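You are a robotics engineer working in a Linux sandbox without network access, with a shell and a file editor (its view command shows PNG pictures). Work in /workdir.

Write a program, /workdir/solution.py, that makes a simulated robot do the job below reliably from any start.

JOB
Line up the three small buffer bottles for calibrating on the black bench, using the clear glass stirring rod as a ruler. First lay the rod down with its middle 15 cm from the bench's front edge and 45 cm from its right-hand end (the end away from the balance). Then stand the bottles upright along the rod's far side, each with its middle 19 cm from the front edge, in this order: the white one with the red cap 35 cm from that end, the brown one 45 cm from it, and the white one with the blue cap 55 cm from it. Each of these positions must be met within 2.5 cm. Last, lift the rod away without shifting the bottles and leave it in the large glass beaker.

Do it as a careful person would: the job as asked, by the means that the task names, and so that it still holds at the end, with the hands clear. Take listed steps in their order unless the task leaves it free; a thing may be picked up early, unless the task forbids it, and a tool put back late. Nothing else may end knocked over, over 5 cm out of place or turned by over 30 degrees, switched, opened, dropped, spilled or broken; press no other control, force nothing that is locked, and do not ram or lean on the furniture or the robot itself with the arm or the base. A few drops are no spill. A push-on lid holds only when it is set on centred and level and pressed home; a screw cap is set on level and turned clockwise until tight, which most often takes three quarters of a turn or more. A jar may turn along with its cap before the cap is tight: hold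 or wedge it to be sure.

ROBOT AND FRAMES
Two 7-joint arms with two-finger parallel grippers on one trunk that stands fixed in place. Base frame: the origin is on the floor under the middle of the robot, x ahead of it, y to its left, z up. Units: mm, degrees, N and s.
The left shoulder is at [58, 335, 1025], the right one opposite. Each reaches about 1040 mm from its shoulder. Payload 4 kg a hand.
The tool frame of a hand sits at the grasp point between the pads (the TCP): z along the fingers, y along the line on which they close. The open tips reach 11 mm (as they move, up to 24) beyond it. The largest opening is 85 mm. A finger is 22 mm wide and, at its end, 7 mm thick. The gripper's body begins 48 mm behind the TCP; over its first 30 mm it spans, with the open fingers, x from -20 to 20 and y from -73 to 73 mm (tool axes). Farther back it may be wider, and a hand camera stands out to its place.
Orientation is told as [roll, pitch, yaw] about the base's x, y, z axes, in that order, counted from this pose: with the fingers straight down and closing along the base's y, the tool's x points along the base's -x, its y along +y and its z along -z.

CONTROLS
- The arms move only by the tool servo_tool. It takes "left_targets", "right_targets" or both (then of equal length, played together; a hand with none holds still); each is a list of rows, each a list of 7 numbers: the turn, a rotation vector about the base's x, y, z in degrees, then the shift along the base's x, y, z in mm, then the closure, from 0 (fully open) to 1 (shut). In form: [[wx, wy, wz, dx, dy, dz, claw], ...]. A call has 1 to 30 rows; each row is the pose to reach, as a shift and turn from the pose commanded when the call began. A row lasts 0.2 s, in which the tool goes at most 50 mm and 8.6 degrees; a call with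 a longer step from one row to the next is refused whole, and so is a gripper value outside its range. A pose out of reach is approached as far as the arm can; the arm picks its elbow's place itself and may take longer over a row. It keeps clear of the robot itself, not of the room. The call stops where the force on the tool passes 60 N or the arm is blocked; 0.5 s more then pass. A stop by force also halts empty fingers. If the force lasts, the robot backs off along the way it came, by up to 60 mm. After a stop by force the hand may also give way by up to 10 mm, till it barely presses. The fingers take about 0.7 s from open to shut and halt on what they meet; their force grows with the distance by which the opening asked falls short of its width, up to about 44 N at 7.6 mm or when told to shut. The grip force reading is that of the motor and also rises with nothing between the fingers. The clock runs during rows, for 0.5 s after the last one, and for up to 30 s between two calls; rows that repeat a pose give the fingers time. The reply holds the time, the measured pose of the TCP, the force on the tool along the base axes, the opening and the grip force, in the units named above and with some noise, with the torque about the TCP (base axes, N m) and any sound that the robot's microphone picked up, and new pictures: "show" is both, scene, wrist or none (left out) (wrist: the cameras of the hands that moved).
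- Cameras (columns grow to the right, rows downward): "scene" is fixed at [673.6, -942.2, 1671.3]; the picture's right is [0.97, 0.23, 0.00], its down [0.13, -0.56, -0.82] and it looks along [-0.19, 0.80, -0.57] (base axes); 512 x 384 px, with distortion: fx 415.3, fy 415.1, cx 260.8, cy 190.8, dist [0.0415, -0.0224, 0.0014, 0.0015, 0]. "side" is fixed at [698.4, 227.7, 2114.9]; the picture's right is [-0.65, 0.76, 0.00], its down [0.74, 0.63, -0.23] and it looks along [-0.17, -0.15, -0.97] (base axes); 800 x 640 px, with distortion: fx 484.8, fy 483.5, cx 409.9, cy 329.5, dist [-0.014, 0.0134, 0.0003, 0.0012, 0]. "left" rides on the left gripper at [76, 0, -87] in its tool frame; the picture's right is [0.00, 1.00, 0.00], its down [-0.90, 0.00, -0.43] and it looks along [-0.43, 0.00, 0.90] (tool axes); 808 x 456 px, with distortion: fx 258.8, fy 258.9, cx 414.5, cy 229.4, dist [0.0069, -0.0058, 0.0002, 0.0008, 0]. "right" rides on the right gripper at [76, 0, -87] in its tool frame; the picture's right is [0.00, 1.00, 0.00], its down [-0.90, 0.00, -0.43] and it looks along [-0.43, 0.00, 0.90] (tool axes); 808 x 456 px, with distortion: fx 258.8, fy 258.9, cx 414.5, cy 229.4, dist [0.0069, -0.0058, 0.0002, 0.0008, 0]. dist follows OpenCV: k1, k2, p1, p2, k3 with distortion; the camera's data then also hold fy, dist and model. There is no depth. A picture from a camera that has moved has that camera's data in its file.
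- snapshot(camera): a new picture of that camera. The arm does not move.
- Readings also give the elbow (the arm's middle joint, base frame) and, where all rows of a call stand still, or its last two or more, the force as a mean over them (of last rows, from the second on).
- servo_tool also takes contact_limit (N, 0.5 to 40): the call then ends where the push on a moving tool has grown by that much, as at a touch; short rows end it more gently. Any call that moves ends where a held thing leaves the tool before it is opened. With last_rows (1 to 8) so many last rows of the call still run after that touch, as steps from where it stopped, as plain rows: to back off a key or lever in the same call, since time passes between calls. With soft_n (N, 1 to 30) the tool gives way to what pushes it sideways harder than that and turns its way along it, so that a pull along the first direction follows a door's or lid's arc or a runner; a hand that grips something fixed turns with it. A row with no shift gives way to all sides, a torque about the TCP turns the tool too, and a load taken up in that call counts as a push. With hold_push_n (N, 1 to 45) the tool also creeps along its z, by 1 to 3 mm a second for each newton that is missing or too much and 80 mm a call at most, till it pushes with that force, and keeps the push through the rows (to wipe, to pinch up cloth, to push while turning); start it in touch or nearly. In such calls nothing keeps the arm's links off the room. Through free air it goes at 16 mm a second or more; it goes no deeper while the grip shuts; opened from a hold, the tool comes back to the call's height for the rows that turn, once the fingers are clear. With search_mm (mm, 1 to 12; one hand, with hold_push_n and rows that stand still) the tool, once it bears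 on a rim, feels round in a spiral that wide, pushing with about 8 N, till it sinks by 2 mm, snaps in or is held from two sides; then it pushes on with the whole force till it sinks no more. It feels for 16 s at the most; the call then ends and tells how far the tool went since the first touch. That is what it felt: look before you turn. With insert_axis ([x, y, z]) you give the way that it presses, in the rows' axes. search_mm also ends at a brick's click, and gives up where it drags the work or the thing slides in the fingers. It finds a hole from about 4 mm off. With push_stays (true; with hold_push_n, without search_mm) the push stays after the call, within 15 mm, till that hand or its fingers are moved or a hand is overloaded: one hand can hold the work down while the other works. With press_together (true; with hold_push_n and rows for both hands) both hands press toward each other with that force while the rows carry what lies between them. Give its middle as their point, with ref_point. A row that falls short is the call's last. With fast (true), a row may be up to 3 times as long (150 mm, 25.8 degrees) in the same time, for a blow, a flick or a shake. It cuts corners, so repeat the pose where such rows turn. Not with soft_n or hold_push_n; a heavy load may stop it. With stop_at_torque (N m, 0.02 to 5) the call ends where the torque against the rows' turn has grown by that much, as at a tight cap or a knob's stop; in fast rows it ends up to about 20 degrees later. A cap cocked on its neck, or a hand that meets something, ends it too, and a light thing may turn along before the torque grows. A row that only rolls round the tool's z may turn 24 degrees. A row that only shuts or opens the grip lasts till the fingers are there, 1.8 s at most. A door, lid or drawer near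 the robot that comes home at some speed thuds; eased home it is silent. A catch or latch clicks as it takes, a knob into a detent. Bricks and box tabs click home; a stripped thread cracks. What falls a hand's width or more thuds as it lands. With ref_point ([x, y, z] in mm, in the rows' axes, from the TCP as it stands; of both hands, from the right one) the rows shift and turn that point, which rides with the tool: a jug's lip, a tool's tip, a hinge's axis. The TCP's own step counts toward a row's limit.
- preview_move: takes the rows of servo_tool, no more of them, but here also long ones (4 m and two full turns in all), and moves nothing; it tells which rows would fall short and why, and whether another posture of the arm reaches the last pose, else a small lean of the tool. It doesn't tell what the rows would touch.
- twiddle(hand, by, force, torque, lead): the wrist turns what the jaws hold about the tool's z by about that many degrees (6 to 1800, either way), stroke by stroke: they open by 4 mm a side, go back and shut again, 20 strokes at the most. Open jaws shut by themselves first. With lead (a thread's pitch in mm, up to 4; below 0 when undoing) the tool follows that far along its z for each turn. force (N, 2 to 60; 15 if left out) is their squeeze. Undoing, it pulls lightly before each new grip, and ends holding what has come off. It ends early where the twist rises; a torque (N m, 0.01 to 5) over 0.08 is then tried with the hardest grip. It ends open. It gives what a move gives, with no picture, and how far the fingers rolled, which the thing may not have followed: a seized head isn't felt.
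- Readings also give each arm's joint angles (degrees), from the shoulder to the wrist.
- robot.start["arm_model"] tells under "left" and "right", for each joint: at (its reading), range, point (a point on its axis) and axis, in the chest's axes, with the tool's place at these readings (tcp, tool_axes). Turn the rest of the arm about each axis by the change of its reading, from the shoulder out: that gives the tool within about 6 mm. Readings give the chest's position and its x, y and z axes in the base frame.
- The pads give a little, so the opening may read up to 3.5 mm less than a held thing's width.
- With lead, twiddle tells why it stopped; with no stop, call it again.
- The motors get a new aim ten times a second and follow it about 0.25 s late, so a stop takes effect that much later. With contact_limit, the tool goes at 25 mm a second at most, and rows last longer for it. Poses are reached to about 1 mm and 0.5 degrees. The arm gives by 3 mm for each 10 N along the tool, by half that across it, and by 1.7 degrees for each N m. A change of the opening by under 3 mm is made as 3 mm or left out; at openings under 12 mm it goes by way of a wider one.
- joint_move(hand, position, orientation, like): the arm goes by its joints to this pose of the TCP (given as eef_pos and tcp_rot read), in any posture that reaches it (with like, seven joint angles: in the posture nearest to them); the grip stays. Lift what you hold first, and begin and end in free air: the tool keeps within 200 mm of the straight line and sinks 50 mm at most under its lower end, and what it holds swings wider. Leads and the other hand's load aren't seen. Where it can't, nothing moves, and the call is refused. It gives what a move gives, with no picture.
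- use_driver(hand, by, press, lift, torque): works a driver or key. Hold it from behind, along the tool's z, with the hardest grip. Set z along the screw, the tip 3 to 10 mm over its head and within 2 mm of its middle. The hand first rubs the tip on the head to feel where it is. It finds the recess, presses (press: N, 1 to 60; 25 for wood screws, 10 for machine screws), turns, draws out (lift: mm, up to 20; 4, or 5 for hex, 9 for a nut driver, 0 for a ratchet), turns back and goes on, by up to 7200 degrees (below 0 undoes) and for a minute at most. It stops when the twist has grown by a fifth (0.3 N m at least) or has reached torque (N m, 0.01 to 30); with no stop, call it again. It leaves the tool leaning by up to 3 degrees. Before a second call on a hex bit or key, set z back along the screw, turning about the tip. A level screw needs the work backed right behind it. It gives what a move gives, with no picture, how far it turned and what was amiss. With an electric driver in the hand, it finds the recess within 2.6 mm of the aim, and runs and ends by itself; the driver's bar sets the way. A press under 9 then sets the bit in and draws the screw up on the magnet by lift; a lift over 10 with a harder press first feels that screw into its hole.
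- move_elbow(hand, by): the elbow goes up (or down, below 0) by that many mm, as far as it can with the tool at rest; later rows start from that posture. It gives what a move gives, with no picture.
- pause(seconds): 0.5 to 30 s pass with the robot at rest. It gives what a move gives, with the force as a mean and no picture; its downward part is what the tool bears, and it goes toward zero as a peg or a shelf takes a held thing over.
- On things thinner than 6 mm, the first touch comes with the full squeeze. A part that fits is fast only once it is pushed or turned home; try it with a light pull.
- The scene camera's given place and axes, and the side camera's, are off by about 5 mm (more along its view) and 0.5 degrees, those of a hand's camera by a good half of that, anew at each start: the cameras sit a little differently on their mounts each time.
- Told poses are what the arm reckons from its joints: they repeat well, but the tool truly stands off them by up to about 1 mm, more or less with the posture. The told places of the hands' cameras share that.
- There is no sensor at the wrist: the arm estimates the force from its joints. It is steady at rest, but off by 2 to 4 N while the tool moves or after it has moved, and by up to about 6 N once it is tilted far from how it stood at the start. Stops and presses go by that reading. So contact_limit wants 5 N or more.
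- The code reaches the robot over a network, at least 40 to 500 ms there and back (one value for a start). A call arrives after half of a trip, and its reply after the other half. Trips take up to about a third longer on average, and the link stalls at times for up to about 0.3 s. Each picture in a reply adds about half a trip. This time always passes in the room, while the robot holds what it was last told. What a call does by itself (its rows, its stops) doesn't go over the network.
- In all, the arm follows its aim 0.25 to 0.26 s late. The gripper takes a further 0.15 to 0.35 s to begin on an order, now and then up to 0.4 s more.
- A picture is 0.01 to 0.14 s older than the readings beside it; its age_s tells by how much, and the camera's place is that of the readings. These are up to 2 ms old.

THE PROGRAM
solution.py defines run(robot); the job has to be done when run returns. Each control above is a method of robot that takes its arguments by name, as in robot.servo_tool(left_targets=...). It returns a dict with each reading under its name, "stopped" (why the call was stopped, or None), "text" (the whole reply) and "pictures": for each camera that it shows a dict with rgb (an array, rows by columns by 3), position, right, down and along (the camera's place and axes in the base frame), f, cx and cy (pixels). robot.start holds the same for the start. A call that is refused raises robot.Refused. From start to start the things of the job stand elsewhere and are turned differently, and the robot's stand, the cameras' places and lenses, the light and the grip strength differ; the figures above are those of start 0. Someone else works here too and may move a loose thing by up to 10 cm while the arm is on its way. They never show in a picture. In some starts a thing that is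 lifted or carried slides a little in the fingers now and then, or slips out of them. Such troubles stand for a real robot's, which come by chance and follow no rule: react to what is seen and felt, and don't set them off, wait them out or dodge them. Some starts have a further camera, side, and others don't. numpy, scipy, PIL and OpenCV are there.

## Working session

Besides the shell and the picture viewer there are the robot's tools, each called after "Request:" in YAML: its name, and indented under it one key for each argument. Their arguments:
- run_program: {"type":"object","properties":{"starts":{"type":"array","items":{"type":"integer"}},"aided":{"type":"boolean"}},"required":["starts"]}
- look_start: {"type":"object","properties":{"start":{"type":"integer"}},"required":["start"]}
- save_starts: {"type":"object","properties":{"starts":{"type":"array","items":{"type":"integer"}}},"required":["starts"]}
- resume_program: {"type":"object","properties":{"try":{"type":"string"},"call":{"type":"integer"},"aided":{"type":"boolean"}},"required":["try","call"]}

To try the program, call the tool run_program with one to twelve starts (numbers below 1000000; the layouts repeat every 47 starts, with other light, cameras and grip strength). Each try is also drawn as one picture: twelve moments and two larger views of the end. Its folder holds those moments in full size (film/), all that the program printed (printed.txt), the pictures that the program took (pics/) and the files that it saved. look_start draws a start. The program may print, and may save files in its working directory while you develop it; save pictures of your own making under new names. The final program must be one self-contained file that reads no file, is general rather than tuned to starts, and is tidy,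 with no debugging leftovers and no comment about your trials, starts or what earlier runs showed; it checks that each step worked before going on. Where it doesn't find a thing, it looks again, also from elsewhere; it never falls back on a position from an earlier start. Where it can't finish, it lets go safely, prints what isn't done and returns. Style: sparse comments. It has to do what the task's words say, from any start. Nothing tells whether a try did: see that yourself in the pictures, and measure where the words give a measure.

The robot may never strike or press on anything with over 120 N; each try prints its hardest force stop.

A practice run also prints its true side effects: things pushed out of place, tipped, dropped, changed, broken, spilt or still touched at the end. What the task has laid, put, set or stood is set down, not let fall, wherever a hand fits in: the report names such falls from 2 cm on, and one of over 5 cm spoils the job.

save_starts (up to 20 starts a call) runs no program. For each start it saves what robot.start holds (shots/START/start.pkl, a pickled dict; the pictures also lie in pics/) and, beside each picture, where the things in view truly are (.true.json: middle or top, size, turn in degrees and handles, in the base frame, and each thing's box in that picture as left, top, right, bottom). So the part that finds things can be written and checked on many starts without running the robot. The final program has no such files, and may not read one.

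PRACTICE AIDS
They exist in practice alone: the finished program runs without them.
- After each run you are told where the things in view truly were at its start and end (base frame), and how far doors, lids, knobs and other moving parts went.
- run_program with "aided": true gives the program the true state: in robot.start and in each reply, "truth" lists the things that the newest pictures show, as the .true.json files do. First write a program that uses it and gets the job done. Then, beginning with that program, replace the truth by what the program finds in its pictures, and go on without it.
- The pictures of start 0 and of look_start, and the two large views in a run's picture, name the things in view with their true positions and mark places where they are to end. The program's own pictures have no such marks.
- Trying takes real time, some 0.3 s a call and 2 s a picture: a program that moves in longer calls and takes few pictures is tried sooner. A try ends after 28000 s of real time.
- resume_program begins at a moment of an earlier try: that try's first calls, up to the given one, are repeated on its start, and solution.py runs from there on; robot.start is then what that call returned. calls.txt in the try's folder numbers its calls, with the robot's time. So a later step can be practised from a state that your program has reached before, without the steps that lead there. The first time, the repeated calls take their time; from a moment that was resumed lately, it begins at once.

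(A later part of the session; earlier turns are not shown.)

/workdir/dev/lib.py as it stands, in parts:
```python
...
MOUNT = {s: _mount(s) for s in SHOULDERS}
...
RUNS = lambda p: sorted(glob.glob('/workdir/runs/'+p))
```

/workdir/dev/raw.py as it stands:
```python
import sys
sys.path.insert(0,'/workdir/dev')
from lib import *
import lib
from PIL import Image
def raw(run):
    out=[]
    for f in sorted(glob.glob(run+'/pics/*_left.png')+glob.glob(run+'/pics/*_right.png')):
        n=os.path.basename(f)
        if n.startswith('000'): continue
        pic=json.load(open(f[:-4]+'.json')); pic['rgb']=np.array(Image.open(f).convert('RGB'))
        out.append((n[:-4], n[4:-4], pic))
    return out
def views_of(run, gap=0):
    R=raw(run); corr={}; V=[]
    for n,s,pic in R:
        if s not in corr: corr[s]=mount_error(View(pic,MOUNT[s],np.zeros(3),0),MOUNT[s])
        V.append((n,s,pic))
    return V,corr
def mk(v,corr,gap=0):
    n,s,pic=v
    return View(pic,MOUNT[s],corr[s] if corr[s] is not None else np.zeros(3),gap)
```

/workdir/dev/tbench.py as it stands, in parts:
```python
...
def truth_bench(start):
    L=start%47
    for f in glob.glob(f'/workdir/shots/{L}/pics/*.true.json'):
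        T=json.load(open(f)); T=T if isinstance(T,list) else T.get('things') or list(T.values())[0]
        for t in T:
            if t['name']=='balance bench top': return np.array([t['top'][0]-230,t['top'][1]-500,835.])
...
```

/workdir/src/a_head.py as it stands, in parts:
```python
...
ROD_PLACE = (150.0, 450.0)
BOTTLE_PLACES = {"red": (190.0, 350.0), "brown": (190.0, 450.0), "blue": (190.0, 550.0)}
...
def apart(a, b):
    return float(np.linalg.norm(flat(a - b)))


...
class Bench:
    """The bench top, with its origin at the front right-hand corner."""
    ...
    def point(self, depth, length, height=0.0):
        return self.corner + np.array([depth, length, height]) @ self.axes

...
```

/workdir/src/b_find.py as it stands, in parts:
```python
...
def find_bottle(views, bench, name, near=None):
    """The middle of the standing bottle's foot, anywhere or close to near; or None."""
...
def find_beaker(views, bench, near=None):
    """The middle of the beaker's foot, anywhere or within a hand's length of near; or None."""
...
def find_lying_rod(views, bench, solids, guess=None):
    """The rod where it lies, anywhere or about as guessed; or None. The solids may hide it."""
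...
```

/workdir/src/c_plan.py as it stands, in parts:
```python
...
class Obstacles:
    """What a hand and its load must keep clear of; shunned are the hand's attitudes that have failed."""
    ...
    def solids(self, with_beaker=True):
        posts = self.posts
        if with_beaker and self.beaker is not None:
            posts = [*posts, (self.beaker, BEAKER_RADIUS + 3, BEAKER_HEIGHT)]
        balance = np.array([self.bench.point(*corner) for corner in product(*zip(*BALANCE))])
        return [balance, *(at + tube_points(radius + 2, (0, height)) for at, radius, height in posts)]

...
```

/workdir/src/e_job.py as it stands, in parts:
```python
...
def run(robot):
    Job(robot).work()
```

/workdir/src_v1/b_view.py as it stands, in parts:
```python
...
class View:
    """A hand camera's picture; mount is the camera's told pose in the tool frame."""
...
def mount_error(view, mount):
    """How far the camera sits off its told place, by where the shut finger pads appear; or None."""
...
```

Request:
run_program:
  starts: [171,172,173,174,175,176,177,178,179,180,181,182]

```text
start 171: the program ran to its end; ended at 381 s after 186 calls; force stops 0; side effects: none; picture: runs/026_start171/film.png
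truly, at the start (base frame, mm): stirring rod middle [719.0, -205.0, 838.0], turned 90.0 degrees; balance bench top top [810.0, 50.0, 835.0], turned 0.0 degrees; acid buffer bottle middle [902.0, -174.0, 900.0], turned -76.0 degrees; neutral buffer bottle middle [910.0, -100.0, 900.0], turned 0.0 degrees; alkaline buffer bottle middle [879.0, 31.0, 900.0], turned -137.0 degrees; large beaker middle [756.0, 243.0, 908.0], turned -81.0 degrees
truly, at the end (base frame, mm): stirring rod middle [758.0, 220.0, 943.0], turned 103.0 degrees; balance bench top top [810.0, 50.0, 835.0], turned 0.0 degrees; acid buffer bottle middle [778.0, -96.0, 900.0], turned -68.0 degrees; neutral buffer bottle middle [779.0, 3.0, 900.0], turned -6.0 degrees; alkaline buffer bottle middle [775.0, 104.0, 900.0], turned -119.0 degrees; large beaker middle [756.0, 243.0, 908.0], turned -81.0 degrees; bench balance tare key middle [753.0, 571.0, 939.0], slid to -0.0 (shut 0.0, open 2.0)
truly, parts that move: bench balance tare key slides from 0 (shut) to 2 (open) mm: -0 at the start, -0 to -0 on the way, -0 at the end; spares drawer slides from 0 (shut) to 350 (open) mm: 0 at the start, 0 to 0 on the way, 0 at the end
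Trying again: stopped in row 5 (right hand): the held thing left the tool; the commanded pose is now the measured one
Trying again: stopped in row 9 (right hand): the held thing left the tool; the commanded pose is now the measured one
Trying again: the rod is not where it was

start 172: the program ran to its end; ended at 288 s after 129 calls; force stops 0; side effects: none; picture: runs/026_start172/film.png
truly, at the start (base frame, mm): stirring rod middle [752.0, -301.0, 838.0], turned 90.0 degrees; balance bench top top [760.0, 0.0, 835.0], turned 0.0 degrees; acid buffer bottle middle [850.0, -300.0, 900.0], turned 0.0 degrees; neutral buffer bottle middle [847.0, -222.0, 900.0], turned -83.0 degrees; alkaline buffer bottle middle [852.0, 24.0, 900.0], turned 2.0 degrees; large beaker middle [676.0, 194.0, 908.0], turned -116.0 degrees
truly, at the end (base frame, mm): stirring rod middle [685.0, 215.0, 943.0], turned 70.0 degrees; balance bench top top [760.0, 0.0, 835.0], turned 0.0 degrees; acid buffer bottle middle [726.0, -146.0, 900.0], turned 13.0 degrees; neutral buffer bottle middle [725.0, -46.0, 900.0], turned -67.0 degrees; alkaline buffer bottle middle [725.0, 54.0, 900.0], turned -7.0 degrees; large beaker middle [676.0, 194.0, 908.0], turned -116.0 degrees; bench balance tare key middle [703.0, 521.0, 939.0], slid to -0.0 (shut 0.0, open 2.0)
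truly, parts that move: bench balance tare key slides from 0 (shut) to 2 (open) mm: -0 at the start, -0 to -0 on the way, -0 at the end; spares drawer slides from 0 (shut) to 350 (open) mm: 0 at the start, 0 to 0 on the way, 0 at the end

start 173: the program ran to its end; ended at 292 s after 128 calls; force stops 0; side effects: none; picture: runs/026_start173/film.png
truly, at the start (base frame, mm): stirring rod middle [744.0, -206.0, 838.0], turned 90.0 degrees; balance bench top top [760.0, 0.0, 835.0], turned 0.0 degrees; acid buffer bottle middle [867.0, -244.0, 900.0], turned 4.0 degrees; neutral buffer bottle middle [860.0, -150.0, 900.0], turned 0.0 degrees; alkaline buffer bottle middle [848.0, 45.0, 900.0], turned 36.0 degrees; large beaker middle [768.0, 326.0, 908.0], turned 17.0 degrees
truly, at the end (base frame, mm): stirring rod middle [780.0, 345.0, 943.0], turned 58.0 degrees; balance bench top top [760.0, 0.0, 835.0], turned 0.0 degrees; acid buffer bottle middle [725.0, -145.0, 900.0], turned 13.0 degrees; neutral buffer bottle middle [725.0, -46.0, 900.0], turned 11.0 degrees; alkaline buffer bottle middle [725.0, 56.0, 900.0], turned 33.0 degrees; large beaker middle [768.0, 326.0, 908.0], turned 17.0 degrees; bench balance tare key middle [703.0, 521.0, 939.0], slid to -0.0 (shut 0.0, open 2.0)
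truly, parts that move: bench balance tare key slides from 0 (shut) to 2 (open) mm: -0 at the start, -0 to -0 on the way, -0 at the end; spares drawer slides from 0 (shut) to 350 (open) mm: 0 at the start, 0 to 0 on the way, 0 at the end; weighing drawer slides from 0 (shut) to 350 (open) mm: 0 at the start, 0 to 0 on the way, 0 at the end

start 174: the program ran to its end; ended at 265 s after 127 calls; force stops 0; side effects: none; picture: runs/026_start174/film.png
truly, at the start (base frame, mm): stirring rod middle [669.0, -212.0, 838.0], turned 90.0 degrees; balance bench top top [760.0, 50.0, 835.0], turned 0.0 degrees; acid buffer bottle middle [858.0, -232.0, 900.0], turned -98.0 degrees; neutral buffer bottle middle [872.0, -103.0, 900.0], turned 78.0 degrees; alkaline buffer bottle middle [836.0, 108.0, 900.0], turned -30.0 degrees; large beaker middle [584.0, 285.0, 908.0], turned -86.0 degrees
truly, at the end (base frame, mm): stirring rod middle [580.0, 308.0, 943.0], turned 91.0 degrees; balance bench top top [760.0, 50.0, 835.0], turned 0.0 degrees; acid buffer bottle middle [729.0, -99.0, 900.0], turned -86.0 degrees; neutral buffer bottle middle [729.0, 2.0, 900.0], turned 88.0 degrees; alkaline buffer bottle middle [727.0, 101.0, 900.0], turned -11.0 degrees; large beaker middle [584.0, 285.0, 908.0], turned -86.0 degrees; bench balance tare key middle [703.0, 571.0, 939.0], slid to -0.0 (shut 0.0, open 2.0)
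truly, parts that move: bench balance tare key slides from 0 (shut) to 2 (open) mm: -0 at the start, -0 to -0 on the way, -0 at the end; spares drawer slides from 0 (shut) to 350 (open) mm: 0 at the start, 0 to 0 on the way, 0 at the end

start 175: the program ran to its end; ended at 316 s after 164 calls; force stops 0; side effects: none; picture: runs/026_start175/film.png
truly, at the start (base frame, mm): stirring rod middle [809.0, -290.0, 838.0], turned 90.0 degrees; balance bench top top [760.0, 0.0, 835.0], turned 0.0 degrees; acid buffer bottle middle [869.0, -245.0, 900.0], turned -76.0 degrees; neutral buffer bottle middle [860.0, -150.0, 900.0], turned 0.0 degrees; alkaline buffer bottle middle [840.0, 100.0, 900.0], turned 0.0 degrees; large beaker middle [631.0, 218.0, 908.0], turned 11.0 degrees
truly, at the end (base frame, mm): stirring rod middle [626.0, 240.0, 943.0], turned 93.0 degrees; balance bench top top [760.0, 0.0, 835.0], turned 0.0 degrees; acid buffer bottle middle [726.0, -144.0, 900.0], turned -64.0 degrees; neutral buffer bottle middle [727.0, -46.0, 900.0], turned 11.0 degrees; alkaline buffer bottle middle [726.0, 53.0, 900.0], turned 16.0 degrees; large beaker middle [631.0, 218.0, 908.0], turned 11.0 degrees; bench balance tare key middle [703.0, 521.0, 939.0], slid to -0.0 (shut 0.0, open 2.0)
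truly, parts that move: bench balance tare key slides from 0 (shut) to 2 (open) mm: -0 at the start, -0 to -0 on the way, -0 at the end; spares drawer slides from 0 (shut) to 350 (open) mm: 0 at the start, 0 to 0 on the way, 0 at the end
Trying again: stopped in row 1 (right hand): the held thing left the tool; the commanded pose is now the measured one
Trying again: stopped in row 15 (right hand): the held thing left the tool; the commanded pose is now the measured one

start 176: the program ran to its end; ended at 323 s after 141 calls; force stops 0; side effects: none; picture: runs/026_start176/film.png
truly, at the start (base frame, mm): stirring rod middle [789.0, -200.0, 838.0], turned 90.0 degrees; balance bench top top [760.0, 50.0, 835.0], turned 0.0 degrees; acid buffer bottle middle [845.0, -182.0, 900.0], turned 108.0 degrees; neutral buffer bottle middle [860.0, -100.0, 900.0], turned 0.0 degrees; alkaline buffer bottle middle [823.0, 208.0, 900.0], turned -120.0 degrees; large beaker middle [789.0, 360.0, 908.0], turned 26.0 degrees
truly, at the end (base frame, mm): stirring rod middle [802.0, 378.0, 942.0], turned 57.0 degrees; balance bench top top [760.0, 50.0, 835.0], turned 0.0 degrees; acid buffer bottle middle [726.0, -97.0, 900.0], turned 117.0 degrees; neutral buffer bottle middle [725.0, 4.0, 900.0], turned 11.0 degrees; alkaline buffer bottle middle [719.0, 103.0, 900.0], turned -130.0 degrees; large beaker middle [789.0, 360.0, 908.0], turned 26.0 degrees; bench balance tare key middle [703.0, 571.0, 939.0], slid to -0.0 (shut 0.0, open 2.0)
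truly, parts that move: bench balance tare key slides from 0 (shut) to 2 (open) mm: -0 at the start, -0 to -0 on the way, -0 at the end; spares drawer slides from 0 (shut) to 350 (open) mm: 0 at the start, 0 to 0 on the way, 0 at the end; weighing drawer slides from 0 (shut) to 350 (open) mm: 0 at the start, 0 to 0 on the way, 0 at the end
Trying again: the rod is not where it was

start 177: the program ran to its end; ended at 289 s after 126 calls; force stops 0; side effects: none; picture: runs/026_start177/film.png
truly, at the start (base frame, mm): stirring rod middle [843.0, -174.0, 838.0], turned 90.0 degrees; balance bench top top [810.0, 100.0, 835.0], turned 0.0 degrees; acid buffer bottle middle [913.0, -185.0, 900.0], turned -55.0 degrees; neutral buffer bottle middle [905.0, -70.0, 900.0], turned 12.0 degrees; alkaline buffer bottle middle [895.0, 141.0, 900.0], turned 43.0 degrees; large beaker middle [876.0, 312.0, 908.0], turned -7.0 degrees
truly, at the end (base frame, mm): stirring rod middle [897.0, 320.0, 943.0], turned 26.0 degrees; balance bench top top [810.0, 100.0, 835.0], turned 0.0 degrees; acid buffer bottle middle [775.0, -49.0, 900.0], turned -59.0 degrees; neutral buffer bottle middle [774.0, 51.0, 900.0], turned 9.0 degrees; alkaline buffer bottle middle [774.0, 153.0, 900.0], turned 11.0 degrees; large beaker middle [876.0, 312.0, 908.0], turned -7.0 degrees
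truly, parts that move: bench balance tare key slides from 0 (shut) to 2 (open) mm: -0 at the start, -0 to -0 on the way, -0 at the end; spares drawer slides from 0 (shut) to 350 (open) mm: 0 at the start, 0 to 0 on the way, 0 at the end

start 178: the program ran to its end; ended at 322 s after 134 calls; force stops 0; side effects: none; picture: runs/026_start178/film.png
truly, at the start (base frame, mm): stirring rod middle [742.0, -216.0, 838.0], turned 90.0 degrees; balance bench top top [760.0, 50.0, 835.0], turned 0.0 degrees; acid buffer bottle middle [867.0, -258.0, 900.0], turned -15.0 degrees; neutral buffer bottle middle [881.0, -110.0, 900.0], turned -158.0 degrees; alkaline buffer bottle middle [846.0, 37.0, 900.0], turned 113.0 degrees; large beaker middle [838.0, 428.0, 908.0], turned 165.0 degrees
truly, at the end (base frame, mm): stirring rod middle [850.0, 446.0, 943.0], turned 62.0 degrees; balance bench top top [760.0, 50.0, 835.0], turned 0.0 degrees; acid buffer bottle middle [728.0, -102.0, 900.0], turned -1.0 degrees; neutral buffer bottle middle [727.0, -1.0, 900.0], turned -177.0 degrees; alkaline buffer bottle middle [726.0, 98.0, 900.0], turned 135.0 degrees; large beaker middle [838.0, 428.0, 908.0], turned 165.0 degrees; bench balance tare key middle [703.0, 571.0, 939.0], slid to -0.0 (shut 0.0, open 2.0)
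truly, parts that move: bench balance tare key slides from 0 (shut) to 2 (open) mm: -0 at the start, -0 to -0 on the way, -0 at the end; spares drawer slides from 0 (shut) to 350 (open) mm: 0 at the start, 0 to 0 on the way, 0 at the end

start 179: the program ran to its end; ended at 346 s after 146 calls; force stops 0; side effects: none; picture: runs/026_start179/film.png
truly, at the start (base frame, mm): stirring rod middle [721.0, -165.0, 838.0], turned 90.0 degrees; balance bench top top [760.0, 100.0, 835.0], turned 0.0 degrees; acid buffer bottle middle [834.0, -131.0, 900.0], turned 178.0 degrees; neutral buffer bottle middle [860.0, -50.0, 900.0], turned 0.0 degrees; alkaline buffer bottle middle [829.0, 227.0, 900.0], turned -65.0 degrees; large beaker middle [865.0, 380.0, 908.0], turned -94.0 degrees
truly, at the end (base frame, mm): stirring rod middle [879.0, 363.0, 943.0], turned 135.0 degrees; balance bench top top [760.0, 100.0, 835.0], turned 0.0 degrees; acid buffer bottle middle [729.0, -47.0, 900.0], turned -174.0 degrees; neutral buffer bottle middle [729.0, 53.0, 900.0], turned -5.0 degrees; alkaline buffer bottle middle [729.0, 154.0, 900.0], turned -65.0 degrees; large beaker middle [865.0, 380.0, 908.0], turned -94.0 degrees; bench balance tare key middle [703.0, 621.0, 939.0], slid to -0.0 (shut 0.0, open 2.0)
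truly, parts that move: bench balance tare key slides from 0 (shut) to 2 (open) mm: -0 at the start, -0 to -0 on the way, -0 at the end; spares drawer slides from 0 (shut) to 350 (open) mm: 0 at the start, 0 to 0 on the way, 0 at the end
Trying again: stopped in row 12 (left hand): the held thing left the tool; the commanded pose is now the measured one

start 180: the program ran to its end; ended at 291 s after 129 calls; force stops 0; side effects: none; picture: runs/026_start180/film.png
truly, at the start (base frame, mm): stirring rod middle [721.0, -121.0, 838.0], turned 90.0 degrees; balance bench top top [810.0, 100.0, 835.0], turned 0.0 degrees; acid buffer bottle middle [912.0, -155.0, 900.0], turned 32.0 degrees; neutral buffer bottle middle [910.0, -50.0, 900.0], turned 0.0 degrees; alkaline buffer bottle middle [889.0, 281.0, 900.0], turned 170.0 degrees; large beaker middle [772.0, 456.0, 908.0], turned -176.0 degrees
truly, at the end (base frame, mm): stirring rod middle [780.0, 477.0, 943.0], turned 63.0 degrees; balance bench top top [810.0, 100.0, 835.0], turned 0.0 degrees; acid buffer bottle middle [777.0, -48.0, 900.0], turned 28.0 degrees; neutral buffer bottle middle [777.0, 53.0, 900.0], turned -5.0 degrees; alkaline buffer bottle middle [775.0, 155.0, 900.0], turned 159.0 degrees; large beaker middle [772.0, 456.0, 908.0], turned -176.0 degrees
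truly, parts that move: bench balance tare key slides from 0 (shut) to 2 (open) mm: -0 at the start, -0 to -0 on the way, -0 at the end; spares drawer slides from 0 (shut) to 350 (open) mm: 0 at the start, 0 to 0 on the way, 0 at the end; weighing drawer slides from 0 (shut) to 350 (open) mm: 0 at the start, 0 to 0 on the way, 0 at the end

start 181: the program ran to its end; ended at 279 s after 130 calls; force stops 0; side effects: none; picture: runs/026_start181/film.png
truly, at the start (base frame, mm): stirring rod middle [680.0, -270.0, 838.0], turned 90.0 degrees; balance bench top top [760.0, 0.0, 835.0], turned 0.0 degrees; acid buffer bottle middle [850.0, -315.0, 900.0], turned 57.0 degrees; neutral buffer bottle middle [860.0, -150.0, 900.0], turned 0.0 degrees; alkaline buffer bottle middle [838.0, 167.0, 900.0], turned 54.0 degrees; large beaker middle [617.0, 209.0, 908.0], turned -162.0 degrees
truly, at the end (base frame, mm): stirring rod middle [618.0, 231.0, 943.0], turned 88.0 degrees; balance bench top top [760.0, 0.0, 835.0], turned 0.0 degrees; acid buffer bottle middle [721.0, -152.0, 900.0], turned 71.0 degrees; neutral buffer bottle middle [722.0, -52.0, 900.0], turned 9.0 degrees; alkaline buffer bottle middle [722.0, 46.0, 900.0], turned 43.0 degrees; large beaker middle [617.0, 209.0, 908.0], turned -162.0 degrees; bench balance tare key middle [703.0, 521.0, 939.0], slid to -0.0 (shut 0.0, open 2.0)
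truly, parts that move: bench balance tare key slides from 0 (shut) to 2 (open) mm: -0 at the start, -0 to -0 on the way, -0 at the end; spares drawer slides from 0 (shut) to 350 (open) mm: 0 at the start, 0 to 0 on the way, 0 at the end

start 182: the program ran to its end; ended at 268 s after 127 calls; force stops 0; side effects: none; picture: runs/026_start182/film.png
truly, at the start (base frame, mm): stirring rod middle [779.0, -170.0, 838.0], turned 90.0 degrees; balance bench top top [810.0, 50.0, 835.0], turned 0.0 degrees; acid buffer bottle middle [916.0, -185.0, 900.0], turned -115.0 degrees; neutral buffer bottle middle [910.0, -100.0, 900.0], turned 0.0 degrees; alkaline buffer bottle middle [905.0, 81.0, 900.0], turned 29.0 degrees; large beaker middle [840.0, 357.0, 908.0], turned 50.0 degrees
truly, at the end (base frame, mm): stirring rod middle [853.0, 376.0, 943.0], turned 47.0 degrees; balance bench top top [810.0, 50.0, 835.0], turned 0.0 degrees; acid buffer bottle middle [776.0, -99.0, 900.0], turned -137.0 degrees; neutral buffer bottle middle [776.0, 2.0, 900.0], turned -5.0 degrees; alkaline buffer bottle middle [774.0, 102.0, 900.0], turned 13.0 degrees; large beaker middle [840.0, 357.0, 908.0], turned 50.0 degrees; bench balance tare key middle [753.0, 571.0, 939.0], slid to -0.0 (shut 0.0, open 2.0)
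truly, parts that move: bench balance tare key slides from 0 (shut) to 2 (open) mm: -0 at the start, -0 to -0 on the way, -0 at the end; spares drawer slides from 0 (shut) to 350 (open) mm: 0 at the start, 0 to 0 on the way, 0 at the end; weighing drawer slides from 0 (shut) to 350 (open) mm: 0 at the start, 0 to 0 on the way, 0 at the end
```

```bash
cd /workdir && cat > dev/trod.py <<'EOF'
import sys; sys.path.insert(0,'/workdir/dev')
from raw import *
from tbench import truth_bench
from multiprocessing import Pool
def one(run):
    cv2.setNumThreads(1)
    R=raw(run); start=int(run.split('start')[-1]); bench=Bench(truth_bench(start),X)
    corr={s:mount_error(View(p,MOUNT[s],np.zeros(3),0),MOUNT[s]) for n,s,p in R[:2]}
    at=lambda p:abs(p['position'][0]-590)<8 and abs(abs(p['position'][1])-230)<8 and abs(p['position'][2]-1305)<8
    out=[]; last=0
    for a,b in zip(R,R[1:]):
        if a[1]=='left' and b[1]=='right' and at(a[2]) and at(b[2]):
            vs=[mk(v,corr) for v in (a,b)]
            bs={n:find_bottle(vs,bench,n) for n in BOTTLE_PLACES}; bs={n:f for n,f in bs.items() if f is not None}
            k=[n for n,f in bs.items() if apart(f,bench.point(*BOTTLE_PLACES[n]))<25]
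            if len(k)>last:
                last=len(k)
                rod=find_lying_rod(vs,bench,Obstacles(bench,bs,find_beaker(vs,bench)).solids())
                out.append((k[-1] if len(k)==1 else len(k),None if rod is None else (rod.middle-bench.point(*ROD_PLACE))[:2].round().astype(int).tolist()))
                if len(k)==3: break
    return run.split('/')[-1],out
if __name__=='__main__':
    with Pool(2) as p:
        for r in p.imap(one,[r for p in sys.argv[1:] for r in RUNS(p)]): print(*r)
EOF
time python dev/trod.py '026*'
```

```text
026_start171 [('red', [-3, 6]), (2, [-3, 5]), (3, [-2, 3])]
026_start172 [('red', [-8, 0]), (2, [-8, 0]), (3, [-8, 0])]
026_start173 [('red', [-5, 5]), (2, [-6, 6]), (3, [-6, 6])]
026_start174 [('red', [1, 1]), (2, [1, 2]), (3, [0, 1])]
026_start175 [('red', [-2, 3]), (2, [-2, 2]), (3, [-2, 3])]
026_start176 [('red', [-8, -1]), (2, [-9, -1]), (3, [-8, -1])]
026_start177 [('red', [2, 2]), (2, [2, 3]), (3, [2, 2])]
026_start178 [('red', [-5, 1]), (2, [-5, 1]), (3, [-5, 1])]
026_start179 [('red', [0, 5]), (2, [-1, 4]), (3, [0, 4])]
026_start180 [('red', [-4, 0]), (2, [-4, 1]), (3, [-4, 0])]
026_start181 [('red', [-5, -2]), (2, [-5, -2]), (3, [-5, -3])]
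026_start182 [('red', [-6, 2]), (2, [-7, 2]), (3, [-6, 2])]
real	1m46.582s
user	3m23.636s
sys	0m4.744s
```

Request:
run_program:
  starts: [183,184,185,186,187,188,189,190,191,192,193,194]

```text
start 183: the program ran to its end; ended at 264 s after 128 calls; force stops 0; side effects: none; picture: runs/027_start183/film.png
truly, at the start (base frame, mm): stirring rod middle [764.0, -268.0, 838.0], turned 90.0 degrees; balance bench top top [760.0, 0.0, 835.0], turned 0.0 degrees; acid buffer bottle middle [868.0, -274.0, 900.0], turned -32.0 degrees; neutral buffer bottle middle [860.0, -150.0, 900.0], turned 0.0 degrees; alkaline buffer bottle middle [896.0, 26.0, 900.0], turned 151.0 degrees; large beaker middle [600.0, 237.0, 908.0], turned -96.0 degrees
truly, at the end (base frame, mm): stirring rod middle [605.0, 259.0, 943.0], turned 87.0 degrees; balance bench top top [760.0, 0.0, 835.0], turned 0.0 degrees; acid buffer bottle middle [726.0, -147.0, 900.0], turned -21.0 degrees; neutral buffer bottle middle [728.0, -47.0, 900.0], turned 10.0 degrees; alkaline buffer bottle middle [723.0, 55.0, 900.0], turned 179.0 degrees; large beaker middle [600.0, 237.0, 908.0], turned -96.0 degrees; bench balance tare key middle [703.0, 521.0, 939.0], slid to -0.0 (shut 0.0, open 2.0)
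truly, parts that move: bench balance tare key slides from 0 (shut) to 2 (open) mm: -0 at the start, -0 to -0 on the way, -0 at the end; spares drawer slides from 0 (shut) to 350 (open) mm: 0 at the start, 0 to 0 on the way, 0 at the end

start 184: the program ran to its end; ended at 267 s after 127 calls; force stops 0; side effects: none; picture: runs/027_start184/film.png
truly, at the start (base frame, mm): stirring rod middle [721.0, -172.0, 838.0], turned 90.0 degrees; balance bench top top [760.0, 50.0, 835.0], turned 0.0 degrees; acid buffer bottle middle [868.0, -196.0, 900.0], turned 20.0 degrees; neutral buffer bottle middle [872.0, -105.0, 900.0], turned 127.0 degrees; alkaline buffer bottle middle [840.0, 222.0, 900.0], turned -56.0 degrees; large beaker middle [760.0, 396.0, 908.0], turned -166.0 degrees
truly, at the end (base frame, mm): stirring rod middle [772.0, 415.0, 943.0], turned 60.0 degrees; balance bench top top [760.0, 50.0, 835.0], turned 0.0 degrees; acid buffer bottle middle [729.0, -96.0, 900.0], turned 30.0 degrees; neutral buffer bottle middle [730.0, 4.0, 900.0], turned 138.0 degrees; alkaline buffer bottle middle [726.0, 105.0, 900.0], turned -67.0 degrees; large beaker middle [760.0, 396.0, 908.0], turned -166.0 degrees; bench balance tare key middle [703.0, 571.0, 939.0], slid to -0.0 (shut 0.0, open 2.0)
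truly, parts that move: bench balance tare key slides from 0 (shut) to 2 (open) mm: -0 at the start, -0 to -0 on the way, -0 at the end; spares drawer slides from 0 (shut) to 350 (open) mm: 0 at the start, 0 to 0 on the way, 0 at the end; weighing drawer slides from 0 (shut) to 350 (open) mm: 0 at the start, 0 to 0 on the way, 0 at the end

start 185: the program ran to its end; ended at 413 s after 170 calls; force stops 0; side effects: none; picture: runs/027_start185/film.png
truly, at the start (base frame, mm): stirring rod middle [821.0, -161.0, 838.0], turned 90.0 degrees; balance bench top top [810.0, 100.0, 835.0], turned 0.0 degrees; acid buffer bottle middle [887.0, -177.0, 900.0], turned -81.0 degrees; neutral buffer bottle middle [913.0, -29.0, 900.0], turned -86.0 degrees; alkaline buffer bottle middle [907.0, 141.0, 900.0], turned -60.0 degrees; large beaker middle [938.0, 359.0, 908.0], turned -106.0 degrees
truly, at the end (base frame, mm): stirring rod middle [957.0, 348.0, 943.0], turned 151.0 degrees; balance bench top top [810.0, 100.0, 835.0], turned 0.0 degrees; acid buffer bottle middle [776.0, -48.0, 900.0], turned -85.0 degrees; neutral buffer bottle middle [778.0, 52.0, 900.0], turned -92.0 degrees; alkaline buffer bottle middle [775.0, 153.0, 900.0], turned -91.0 degrees; large beaker middle [938.0, 359.0, 908.0], turned -106.0 degrees
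truly, parts that move: bench balance tare key slides from 0 (shut) to 2 (open) mm: -0 at the start, -0 to -0 on the way, -0 at the end; spares drawer slides from 0 (shut) to 350 (open) mm: 0 at the start, 0 to 0 on the way, 0 at the end
Trying again: the rod is not where it was

start 186: the program ran to its end; ended at 262 s after 126 calls; force stops 0; side effects: none; picture: runs/027_start186/film.png
truly, at the start (base frame, mm): stirring rod middle [697.0, -281.0, 838.0], turned 90.0 degrees; balance bench top top [760.0, 0.0, 835.0], turned 0.0 degrees; acid buffer bottle middle [860.0, -284.0, 900.0], turned -76.0 degrees; neutral buffer bottle middle [879.0, -191.0, 900.0], turned 69.0 degrees; alkaline buffer bottle middle [840.0, 26.0, 900.0], turned -124.0 degrees; large beaker middle [592.0, 358.0, 908.0], turned -49.0 degrees
truly, at the end (base frame, mm): stirring rod middle [587.0, 380.0, 943.0], turned 93.0 degrees; balance bench top top [760.0, 0.0, 835.0], turned 0.0 degrees; acid buffer bottle middle [725.0, -146.0, 900.0], turned -63.0 degrees; neutral buffer bottle middle [726.0, -46.0, 900.0], turned 82.0 degrees; alkaline buffer bottle middle [724.0, 57.0, 900.0], turned -125.0 degrees; large beaker middle [592.0, 358.0, 908.0], turned -49.0 degrees; bench balance tare key middle [703.0, 521.0, 939.0], slid to -0.0 (shut 0.0, open 2.0)
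truly, parts that move: bench balance tare key slides from 0 (shut) to 2 (open) mm: -0 at the start, -0 to -0 on the way, -0 at the end

start 187: the program ran to its end; ended at 321 s after 143 calls; force stops 0; side effects: none; picture: runs/027_start187/film.png
truly, at the start (base frame, mm): stirring rod middle [756.0, -236.0, 838.0], turned 90.0 degrees; balance bench top top [760.0, 50.0, 835.0], turned 0.0 degrees; acid buffer bottle middle [852.0, -197.0, 900.0], turned 141.0 degrees; neutral buffer bottle middle [860.0, -100.0, 900.0], turned 0.0 degrees; alkaline buffer bottle middle [840.0, 127.0, 900.0], turned -168.0 degrees; large beaker middle [711.0, 388.0, 908.0], turned 19.0 degrees
truly, at the end (base frame, mm): stirring rod middle [713.0, 410.0, 943.0], turned 77.0 degrees; balance bench top top [760.0, 50.0, 835.0], turned 0.0 degrees; acid buffer bottle middle [731.0, -99.0, 900.0], turned 150.0 degrees; neutral buffer bottle middle [729.0, 0.0, 900.0], turned 10.0 degrees; alkaline buffer bottle middle [724.0, 102.0, 900.0], turned -172.0 degrees; large beaker middle [711.0, 388.0, 908.0], turned 19.0 degrees; bench balance tare key middle [703.0, 571.0, 939.0], slid to -0.0 (shut 0.0, open 2.0)
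truly, parts that move: bench balance tare key slides from 0 (shut) to 2 (open) mm: -0 at the start, -0 to -0 on the way, -0 at the end; spares drawer slides from 0 (shut) to 350 (open) mm: 0 at the start, 0 to 0 on the way, 0 at the end; weighing drawer slides from 0 (shut) to 350 (open) mm: 0 at the start, 0 to 0 on the way, 0 at the end
Trying again: the rod is not where it was

start 188: the program ran to its end; ended at 295 s after 142 calls; force stops 0; side effects: none; picture: runs/027_start188/film.png
truly, at the start (base frame, mm): stirring rod middle [722.0, -202.0, 838.0], turned 90.0 degrees; balance bench top top [760.0, 50.0, 835.0], turned 0.0 degrees; acid buffer bottle middle [839.0, -180.0, 900.0], turned -29.0 degrees; neutral buffer bottle middle [859.0, -81.0, 900.0], turned 76.0 degrees; alkaline buffer bottle middle [868.0, 58.0, 900.0], turned -17.0 degrees; large beaker middle [611.0, 419.0, 908.0], turned 176.0 degrees
truly, at the end (base frame, mm): stirring rod middle [610.0, 443.0, 943.0], turned 79.0 degrees; balance bench top top [760.0, 50.0, 835.0], turned 0.0 degrees; acid buffer bottle middle [723.0, -100.0, 900.0], turned -21.0 degrees; neutral buffer bottle middle [724.0, 0.0, 900.0], turned 85.0 degrees; alkaline buffer bottle middle [724.0, 100.0, 900.0], turned 13.0 degrees; large beaker middle [611.0, 419.0, 908.0], turned 176.0 degrees; bench balance tare key middle [703.0, 571.0, 939.0], slid to -0.0 (shut 0.0, open 2.0)
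truly, parts that move: bench balance tare key slides from 0 (shut) to 2 (open) mm: -0 at the start, -0 to -0 on the way, -0 at the end
Trying again: the rod is not where it was

start 189: the program ran to its end; ended at 288 s after 130 calls; force stops 0; side effects: none; picture: runs/027_start189/film.png
truly, at the start (base frame, mm): stirring rod middle [765.0, -160.0, 838.0], turned 90.0 degrees; balance bench top top [760.0, 100.0, 835.0], turned 0.0 degrees; acid buffer bottle middle [836.0, -209.0, 900.0], turned -57.0 degrees; neutral buffer bottle middle [856.0, -73.0, 900.0], turned -118.0 degrees; alkaline buffer bottle middle [845.0, 258.0, 900.0], turned -41.0 degrees; large beaker middle [855.0, 453.0, 908.0], turned -61.0 degrees
truly, at the end (base frame, mm): stirring rod middle [871.0, 468.0, 943.0], turned 45.0 degrees; balance bench top top [760.0, 100.0, 835.0], turned 0.0 degrees; acid buffer bottle middle [723.0, -50.0, 900.0], turned -43.0 degrees; neutral buffer bottle middle [724.0, 50.0, 900.0], turned -120.0 degrees; alkaline buffer bottle middle [722.0, 154.0, 900.0], turned -51.0 degrees; large beaker middle [855.0, 453.0, 908.0], turned -61.0 degrees; bench balance tare key middle [703.0, 621.0, 939.0], slid to -0.0 (shut 0.0, open 2.0)
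truly, parts that move: bench balance tare key slides from 0 (shut) to 2 (open) mm: -0 at the start, -0 to -0 on the way, -0 at the end; spares drawer slides from 0 (shut) to 350 (open) mm: 0 at the start, 0 to 0 on the way, 0 at the end

start 190: the program ran to its end; ended at 255 s after 127 calls; force stops 0; side effects: none; picture: runs/027_start190/film.png
truly, at the start (base frame, mm): stirring rod middle [749.0, -152.0, 838.0], turned 90.0 degrees; balance bench top top [760.0, 100.0, 835.0], turned 0.0 degrees; acid buffer bottle middle [854.0, -152.0, 900.0], turned -92.0 degrees; neutral buffer bottle middle [860.0, -50.0, 900.0], turned 0.0 degrees; alkaline buffer bottle middle [884.0, 229.0, 900.0], turned 138.0 degrees; large beaker middle [888.0, 414.0, 908.0], turned 87.0 degrees
truly, at the end (base frame, mm): stirring rod middle [902.0, 431.0, 943.0], turned 47.0 degrees; balance bench top top [760.0, 100.0, 835.0], turned 0.0 degrees; acid buffer bottle middle [725.0, -52.0, 900.0], turned -82.0 degrees; neutral buffer bottle middle [726.0, 48.0, 900.0], turned -5.0 degrees; alkaline buffer bottle middle [726.0, 151.0, 900.0], turned 130.0 degrees; large beaker middle [888.0, 414.0, 908.0], turned 86.0 degrees; bench balance tare key middle [703.0, 621.0, 939.0], slid to -0.0 (shut 0.0, open 2.0)
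truly, parts that move: bench balance tare key slides from 0 (shut) to 2 (open) mm: -0 at the start, -0 to -0 on the way, -0 at the end; spares drawer slides from 0 (shut) to 350 (open) mm: 0 at the start, 0 to 0 on the way, 0 at the end

start 191: the program ran to its end; ended at 276 s after 128 calls; force stops 0; side effects: none; picture: runs/027_start191/film.png
truly, at the start (base frame, mm): stirring rod middle [746.0, -186.0, 838.0], turned 90.0 degrees; balance bench top top [760.0, 100.0, 835.0], turned 0.0 degrees; acid buffer bottle middle [830.0, -177.0, 900.0], turned 14.0 degrees; neutral buffer bottle middle [860.0, -50.0, 900.0], turned 0.0 degrees; alkaline buffer bottle middle [838.0, 318.0, 900.0], turned 4.0 degrees; large beaker middle [738.0, 332.0, 908.0], turned 91.0 degrees
truly, at the end (base frame, mm): stirring rod middle [750.0, 313.0, 943.0], turned 120.0 degrees; balance bench top top [760.0, 100.0, 835.0], turned 0.0 degrees; acid buffer bottle middle [725.0, -50.0, 900.0], turned 26.0 degrees; neutral buffer bottle middle [725.0, 50.0, 900.0], turned -5.0 degrees; alkaline buffer bottle middle [725.0, 152.0, 900.0], turned 4.0 degrees; large beaker middle [738.0, 332.0, 908.0], turned 91.0 degrees; bench balance tare key middle [703.0, 621.0, 939.0], slid to -0.0 (shut 0.0, open 2.0)
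truly, parts that move: bench balance tare key slides from 0 (shut) to 2 (open) mm: -0 at the start, -0 to -0 on the way, -0 at the end; spares drawer slides from 0 (shut) to 350 (open) mm: 0 at the start, 0 to 0 on the way, 0 at the end

start 192: the program ran to its end; ended at 347 s after 176 calls; force stops 0; side effects: none; picture: runs/027_start192/film.png
truly, at the start (base frame, mm): stirring rod middle [744.0, -225.0, 838.0], turned 90.0 degrees; balance bench top top [760.0, 50.0, 835.0], turned 0.0 degrees; acid buffer bottle middle [864.0, -192.0, 900.0], turned 150.0 degrees; neutral buffer bottle middle [875.0, -105.0, 900.0], turned 99.0 degrees; alkaline buffer bottle middle [844.0, 186.0, 900.0], turned 43.0 degrees; large beaker middle [632.0, 237.0, 908.0], turned 48.0 degrees
truly, at the end (base frame, mm): stirring rod middle [628.0, 259.0, 943.0], turned 90.0 degrees; balance bench top top [760.0, 50.0, 835.0], turned 0.0 degrees; acid buffer bottle middle [726.0, -100.0, 900.0], turned 159.0 degrees; neutral buffer bottle middle [723.0, -2.0, 900.0], turned 81.0 degrees; alkaline buffer bottle middle [724.0, 104.0, 900.0], turned 35.0 degrees; large beaker middle [632.0, 237.0, 908.0], turned 48.0 degrees; bench balance tare key middle [703.0, 571.0, 939.0], slid to -0.0 (shut 0.0, open 2.0)
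truly, parts that move: bench balance tare key slides from 0 (shut) to 2 (open) mm: -0 at the start, -0 to -0 on the way, -0 at the end; spares drawer slides from 0 (shut) to 350 (open) mm: 0 at the start, 0 to 0 on the way, 0 at the end
Trying again: stopped in row 16 (right hand): the held thing left the tool; the commanded pose is now the measured one
Trying again: the brown bottle is not where it was
Trying again: stopped in row 5 (left hand): the held thing left the tool; the commanded pose is now the measured one

start 193: the program ran to its end; ended at 316 s after 143 calls; force stops 0; side effects: none; picture: runs/027_start193/film.png
truly, at the start (base frame, mm): stirring rod middle [753.0, -307.0, 838.0], turned 90.0 degrees; balance bench top top [760.0, 0.0, 835.0], turned 0.0 degrees; acid buffer bottle middle [853.0, -353.0, 900.0], turned 32.0 degrees; neutral buffer bottle middle [843.0, -220.0, 900.0], turned -9.0 degrees; alkaline buffer bottle middle [828.0, 60.0, 900.0], turned 174.0 degrees; large beaker middle [626.0, 373.0, 908.0], turned -20.0 degrees
truly, at the end (base frame, mm): stirring rod middle [634.0, 393.0, 942.0], turned 70.0 degrees; balance bench top top [760.0, 0.0, 835.0], turned 0.0 degrees; acid buffer bottle middle [727.0, -147.0, 900.0], turned 48.0 degrees; neutral buffer bottle middle [727.0, -46.0, 900.0], turned 5.0 degrees; alkaline buffer bottle middle [727.0, 51.0, 900.0], turned -168.0 degrees; large beaker middle [626.0, 373.0, 908.0], turned -20.0 degrees; bench balance tare key middle [703.0, 521.0, 939.0], slid to -0.0 (shut 0.0, open 2.0)
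truly, parts that move: bench balance tare key slides from 0 (shut) to 2 (open) mm: -0 at the start, -0 to -0 on the way, -0 at the end; spares drawer slides from 0 (shut) to 350 (open) mm: 0 at the start, 0 to 0 on the way, 0 at the end; weighing drawer slides from 0 (shut) to 350 (open) mm: 0 at the start, 0 to 0 on the way, 0 at the end
Trying again: the rod is not where it was

start 194: the program ran to its end; ended at 299 s after 130 calls; force stops 0; side effects: none; picture: runs/027_start194/film.png
truly, at the start (base frame, mm): stirring rod middle [763.0, -346.0, 838.0], turned 90.0 degrees; balance bench top top [760.0, 0.0, 835.0], turned 0.0 degrees; acid buffer bottle middle [831.0, -350.0, 900.0], turned -43.0 degrees; neutral buffer bottle middle [859.0, -218.0, 900.0], turned 169.0 degrees; alkaline buffer bottle middle [844.0, 17.0, 900.0], turned -136.0 degrees; large beaker middle [665.0, 185.0, 908.0], turned 160.0 degrees
truly, at the end (base frame, mm): stirring rod middle [663.0, 207.0, 943.0], turned 93.0 degrees; balance bench top top [760.0, 0.0, 835.0], turned 0.0 degrees; acid buffer bottle middle [728.0, -146.0, 900.0], turned -26.0 degrees; neutral buffer bottle middle [728.0, -45.0, 900.0], turned -146.0 degrees; alkaline buffer bottle middle [726.0, 56.0, 900.0], turned -145.0 degrees; large beaker middle [665.0, 185.0, 908.0], turned 160.0 degrees; bench balance tare key middle [703.0, 521.0, 939.0], slid to -0.0 (shut 0.0, open 2.0)
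truly, parts that move: bench balance tare key slides from 0 (shut) to 2 (open) mm: -0 at the start, -0 to -0 on the way, -0 at the end; spares drawer slides from 0 (shut) to 350 (open) mm: 0 at the start, 0 to 0 on the way, 0 at the end
```

```bash
cd /workdir && cat > /tmp/t192.py <<'EOF'
import sys; sys.path.insert(0,'/workdir/dev')
from raw import *
from tbench import truth_bench
run=sys.argv[1]; name=sys.argv[2]
R=raw(run); bench=Bench(truth_bench(int(run.split('start')[-1])),X)
corr={s:mount_error(View(p,MOUNT[s],np.zeros(3),0),MOUNT[s]) for n,s,p in R[:2]}
at=lambda p:abs(p['position'][0]-590)<8 and abs(abs(p['position'][1])-230)<8 and abs(p['position'][2]-1305)<8
for a,b in zip(R,R[1:]):
    if a[1]=='left' and b[1]=='right' and at(a[2]) and at(b[2]):
        print(a[0],find_bottle([mk(v,corr) for v in (a,b)],bench,name))
print([r[0] for r in R if not at(r[2])])
EOF
python /tmp/t192.py runs/027_start192 brown
```

```text
007_left [ 879.2 -101.5  835. ]
020_left [ 879.2 -101.5  835. ]
049_left [ 879.2 -101.5  835. ]
074_left [ 879.8 -102.1  835. ]
096_left [766.7 -19.6 835. ]
109_left [766.1 -19.2 835. ]
137_left [725.5   2.6 835. ]
155_left [727.2  -4.9 835. ]
178_left [728.4  -4.9 835. ]
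207_left [727.3  -4.6 835. ]
['027_right', '030_right', '034_right', '054_right', '056_right', '059_right', '079_right', '081_right', '084_right', '101_left', '103_left', '114_left', '115_right', '119_right', '121_right', '123_right', '142_left', '144_left', '146_left', '160_left', '162_left', '164_left', '183_right', '187_right', '190_right', '196_right']
```

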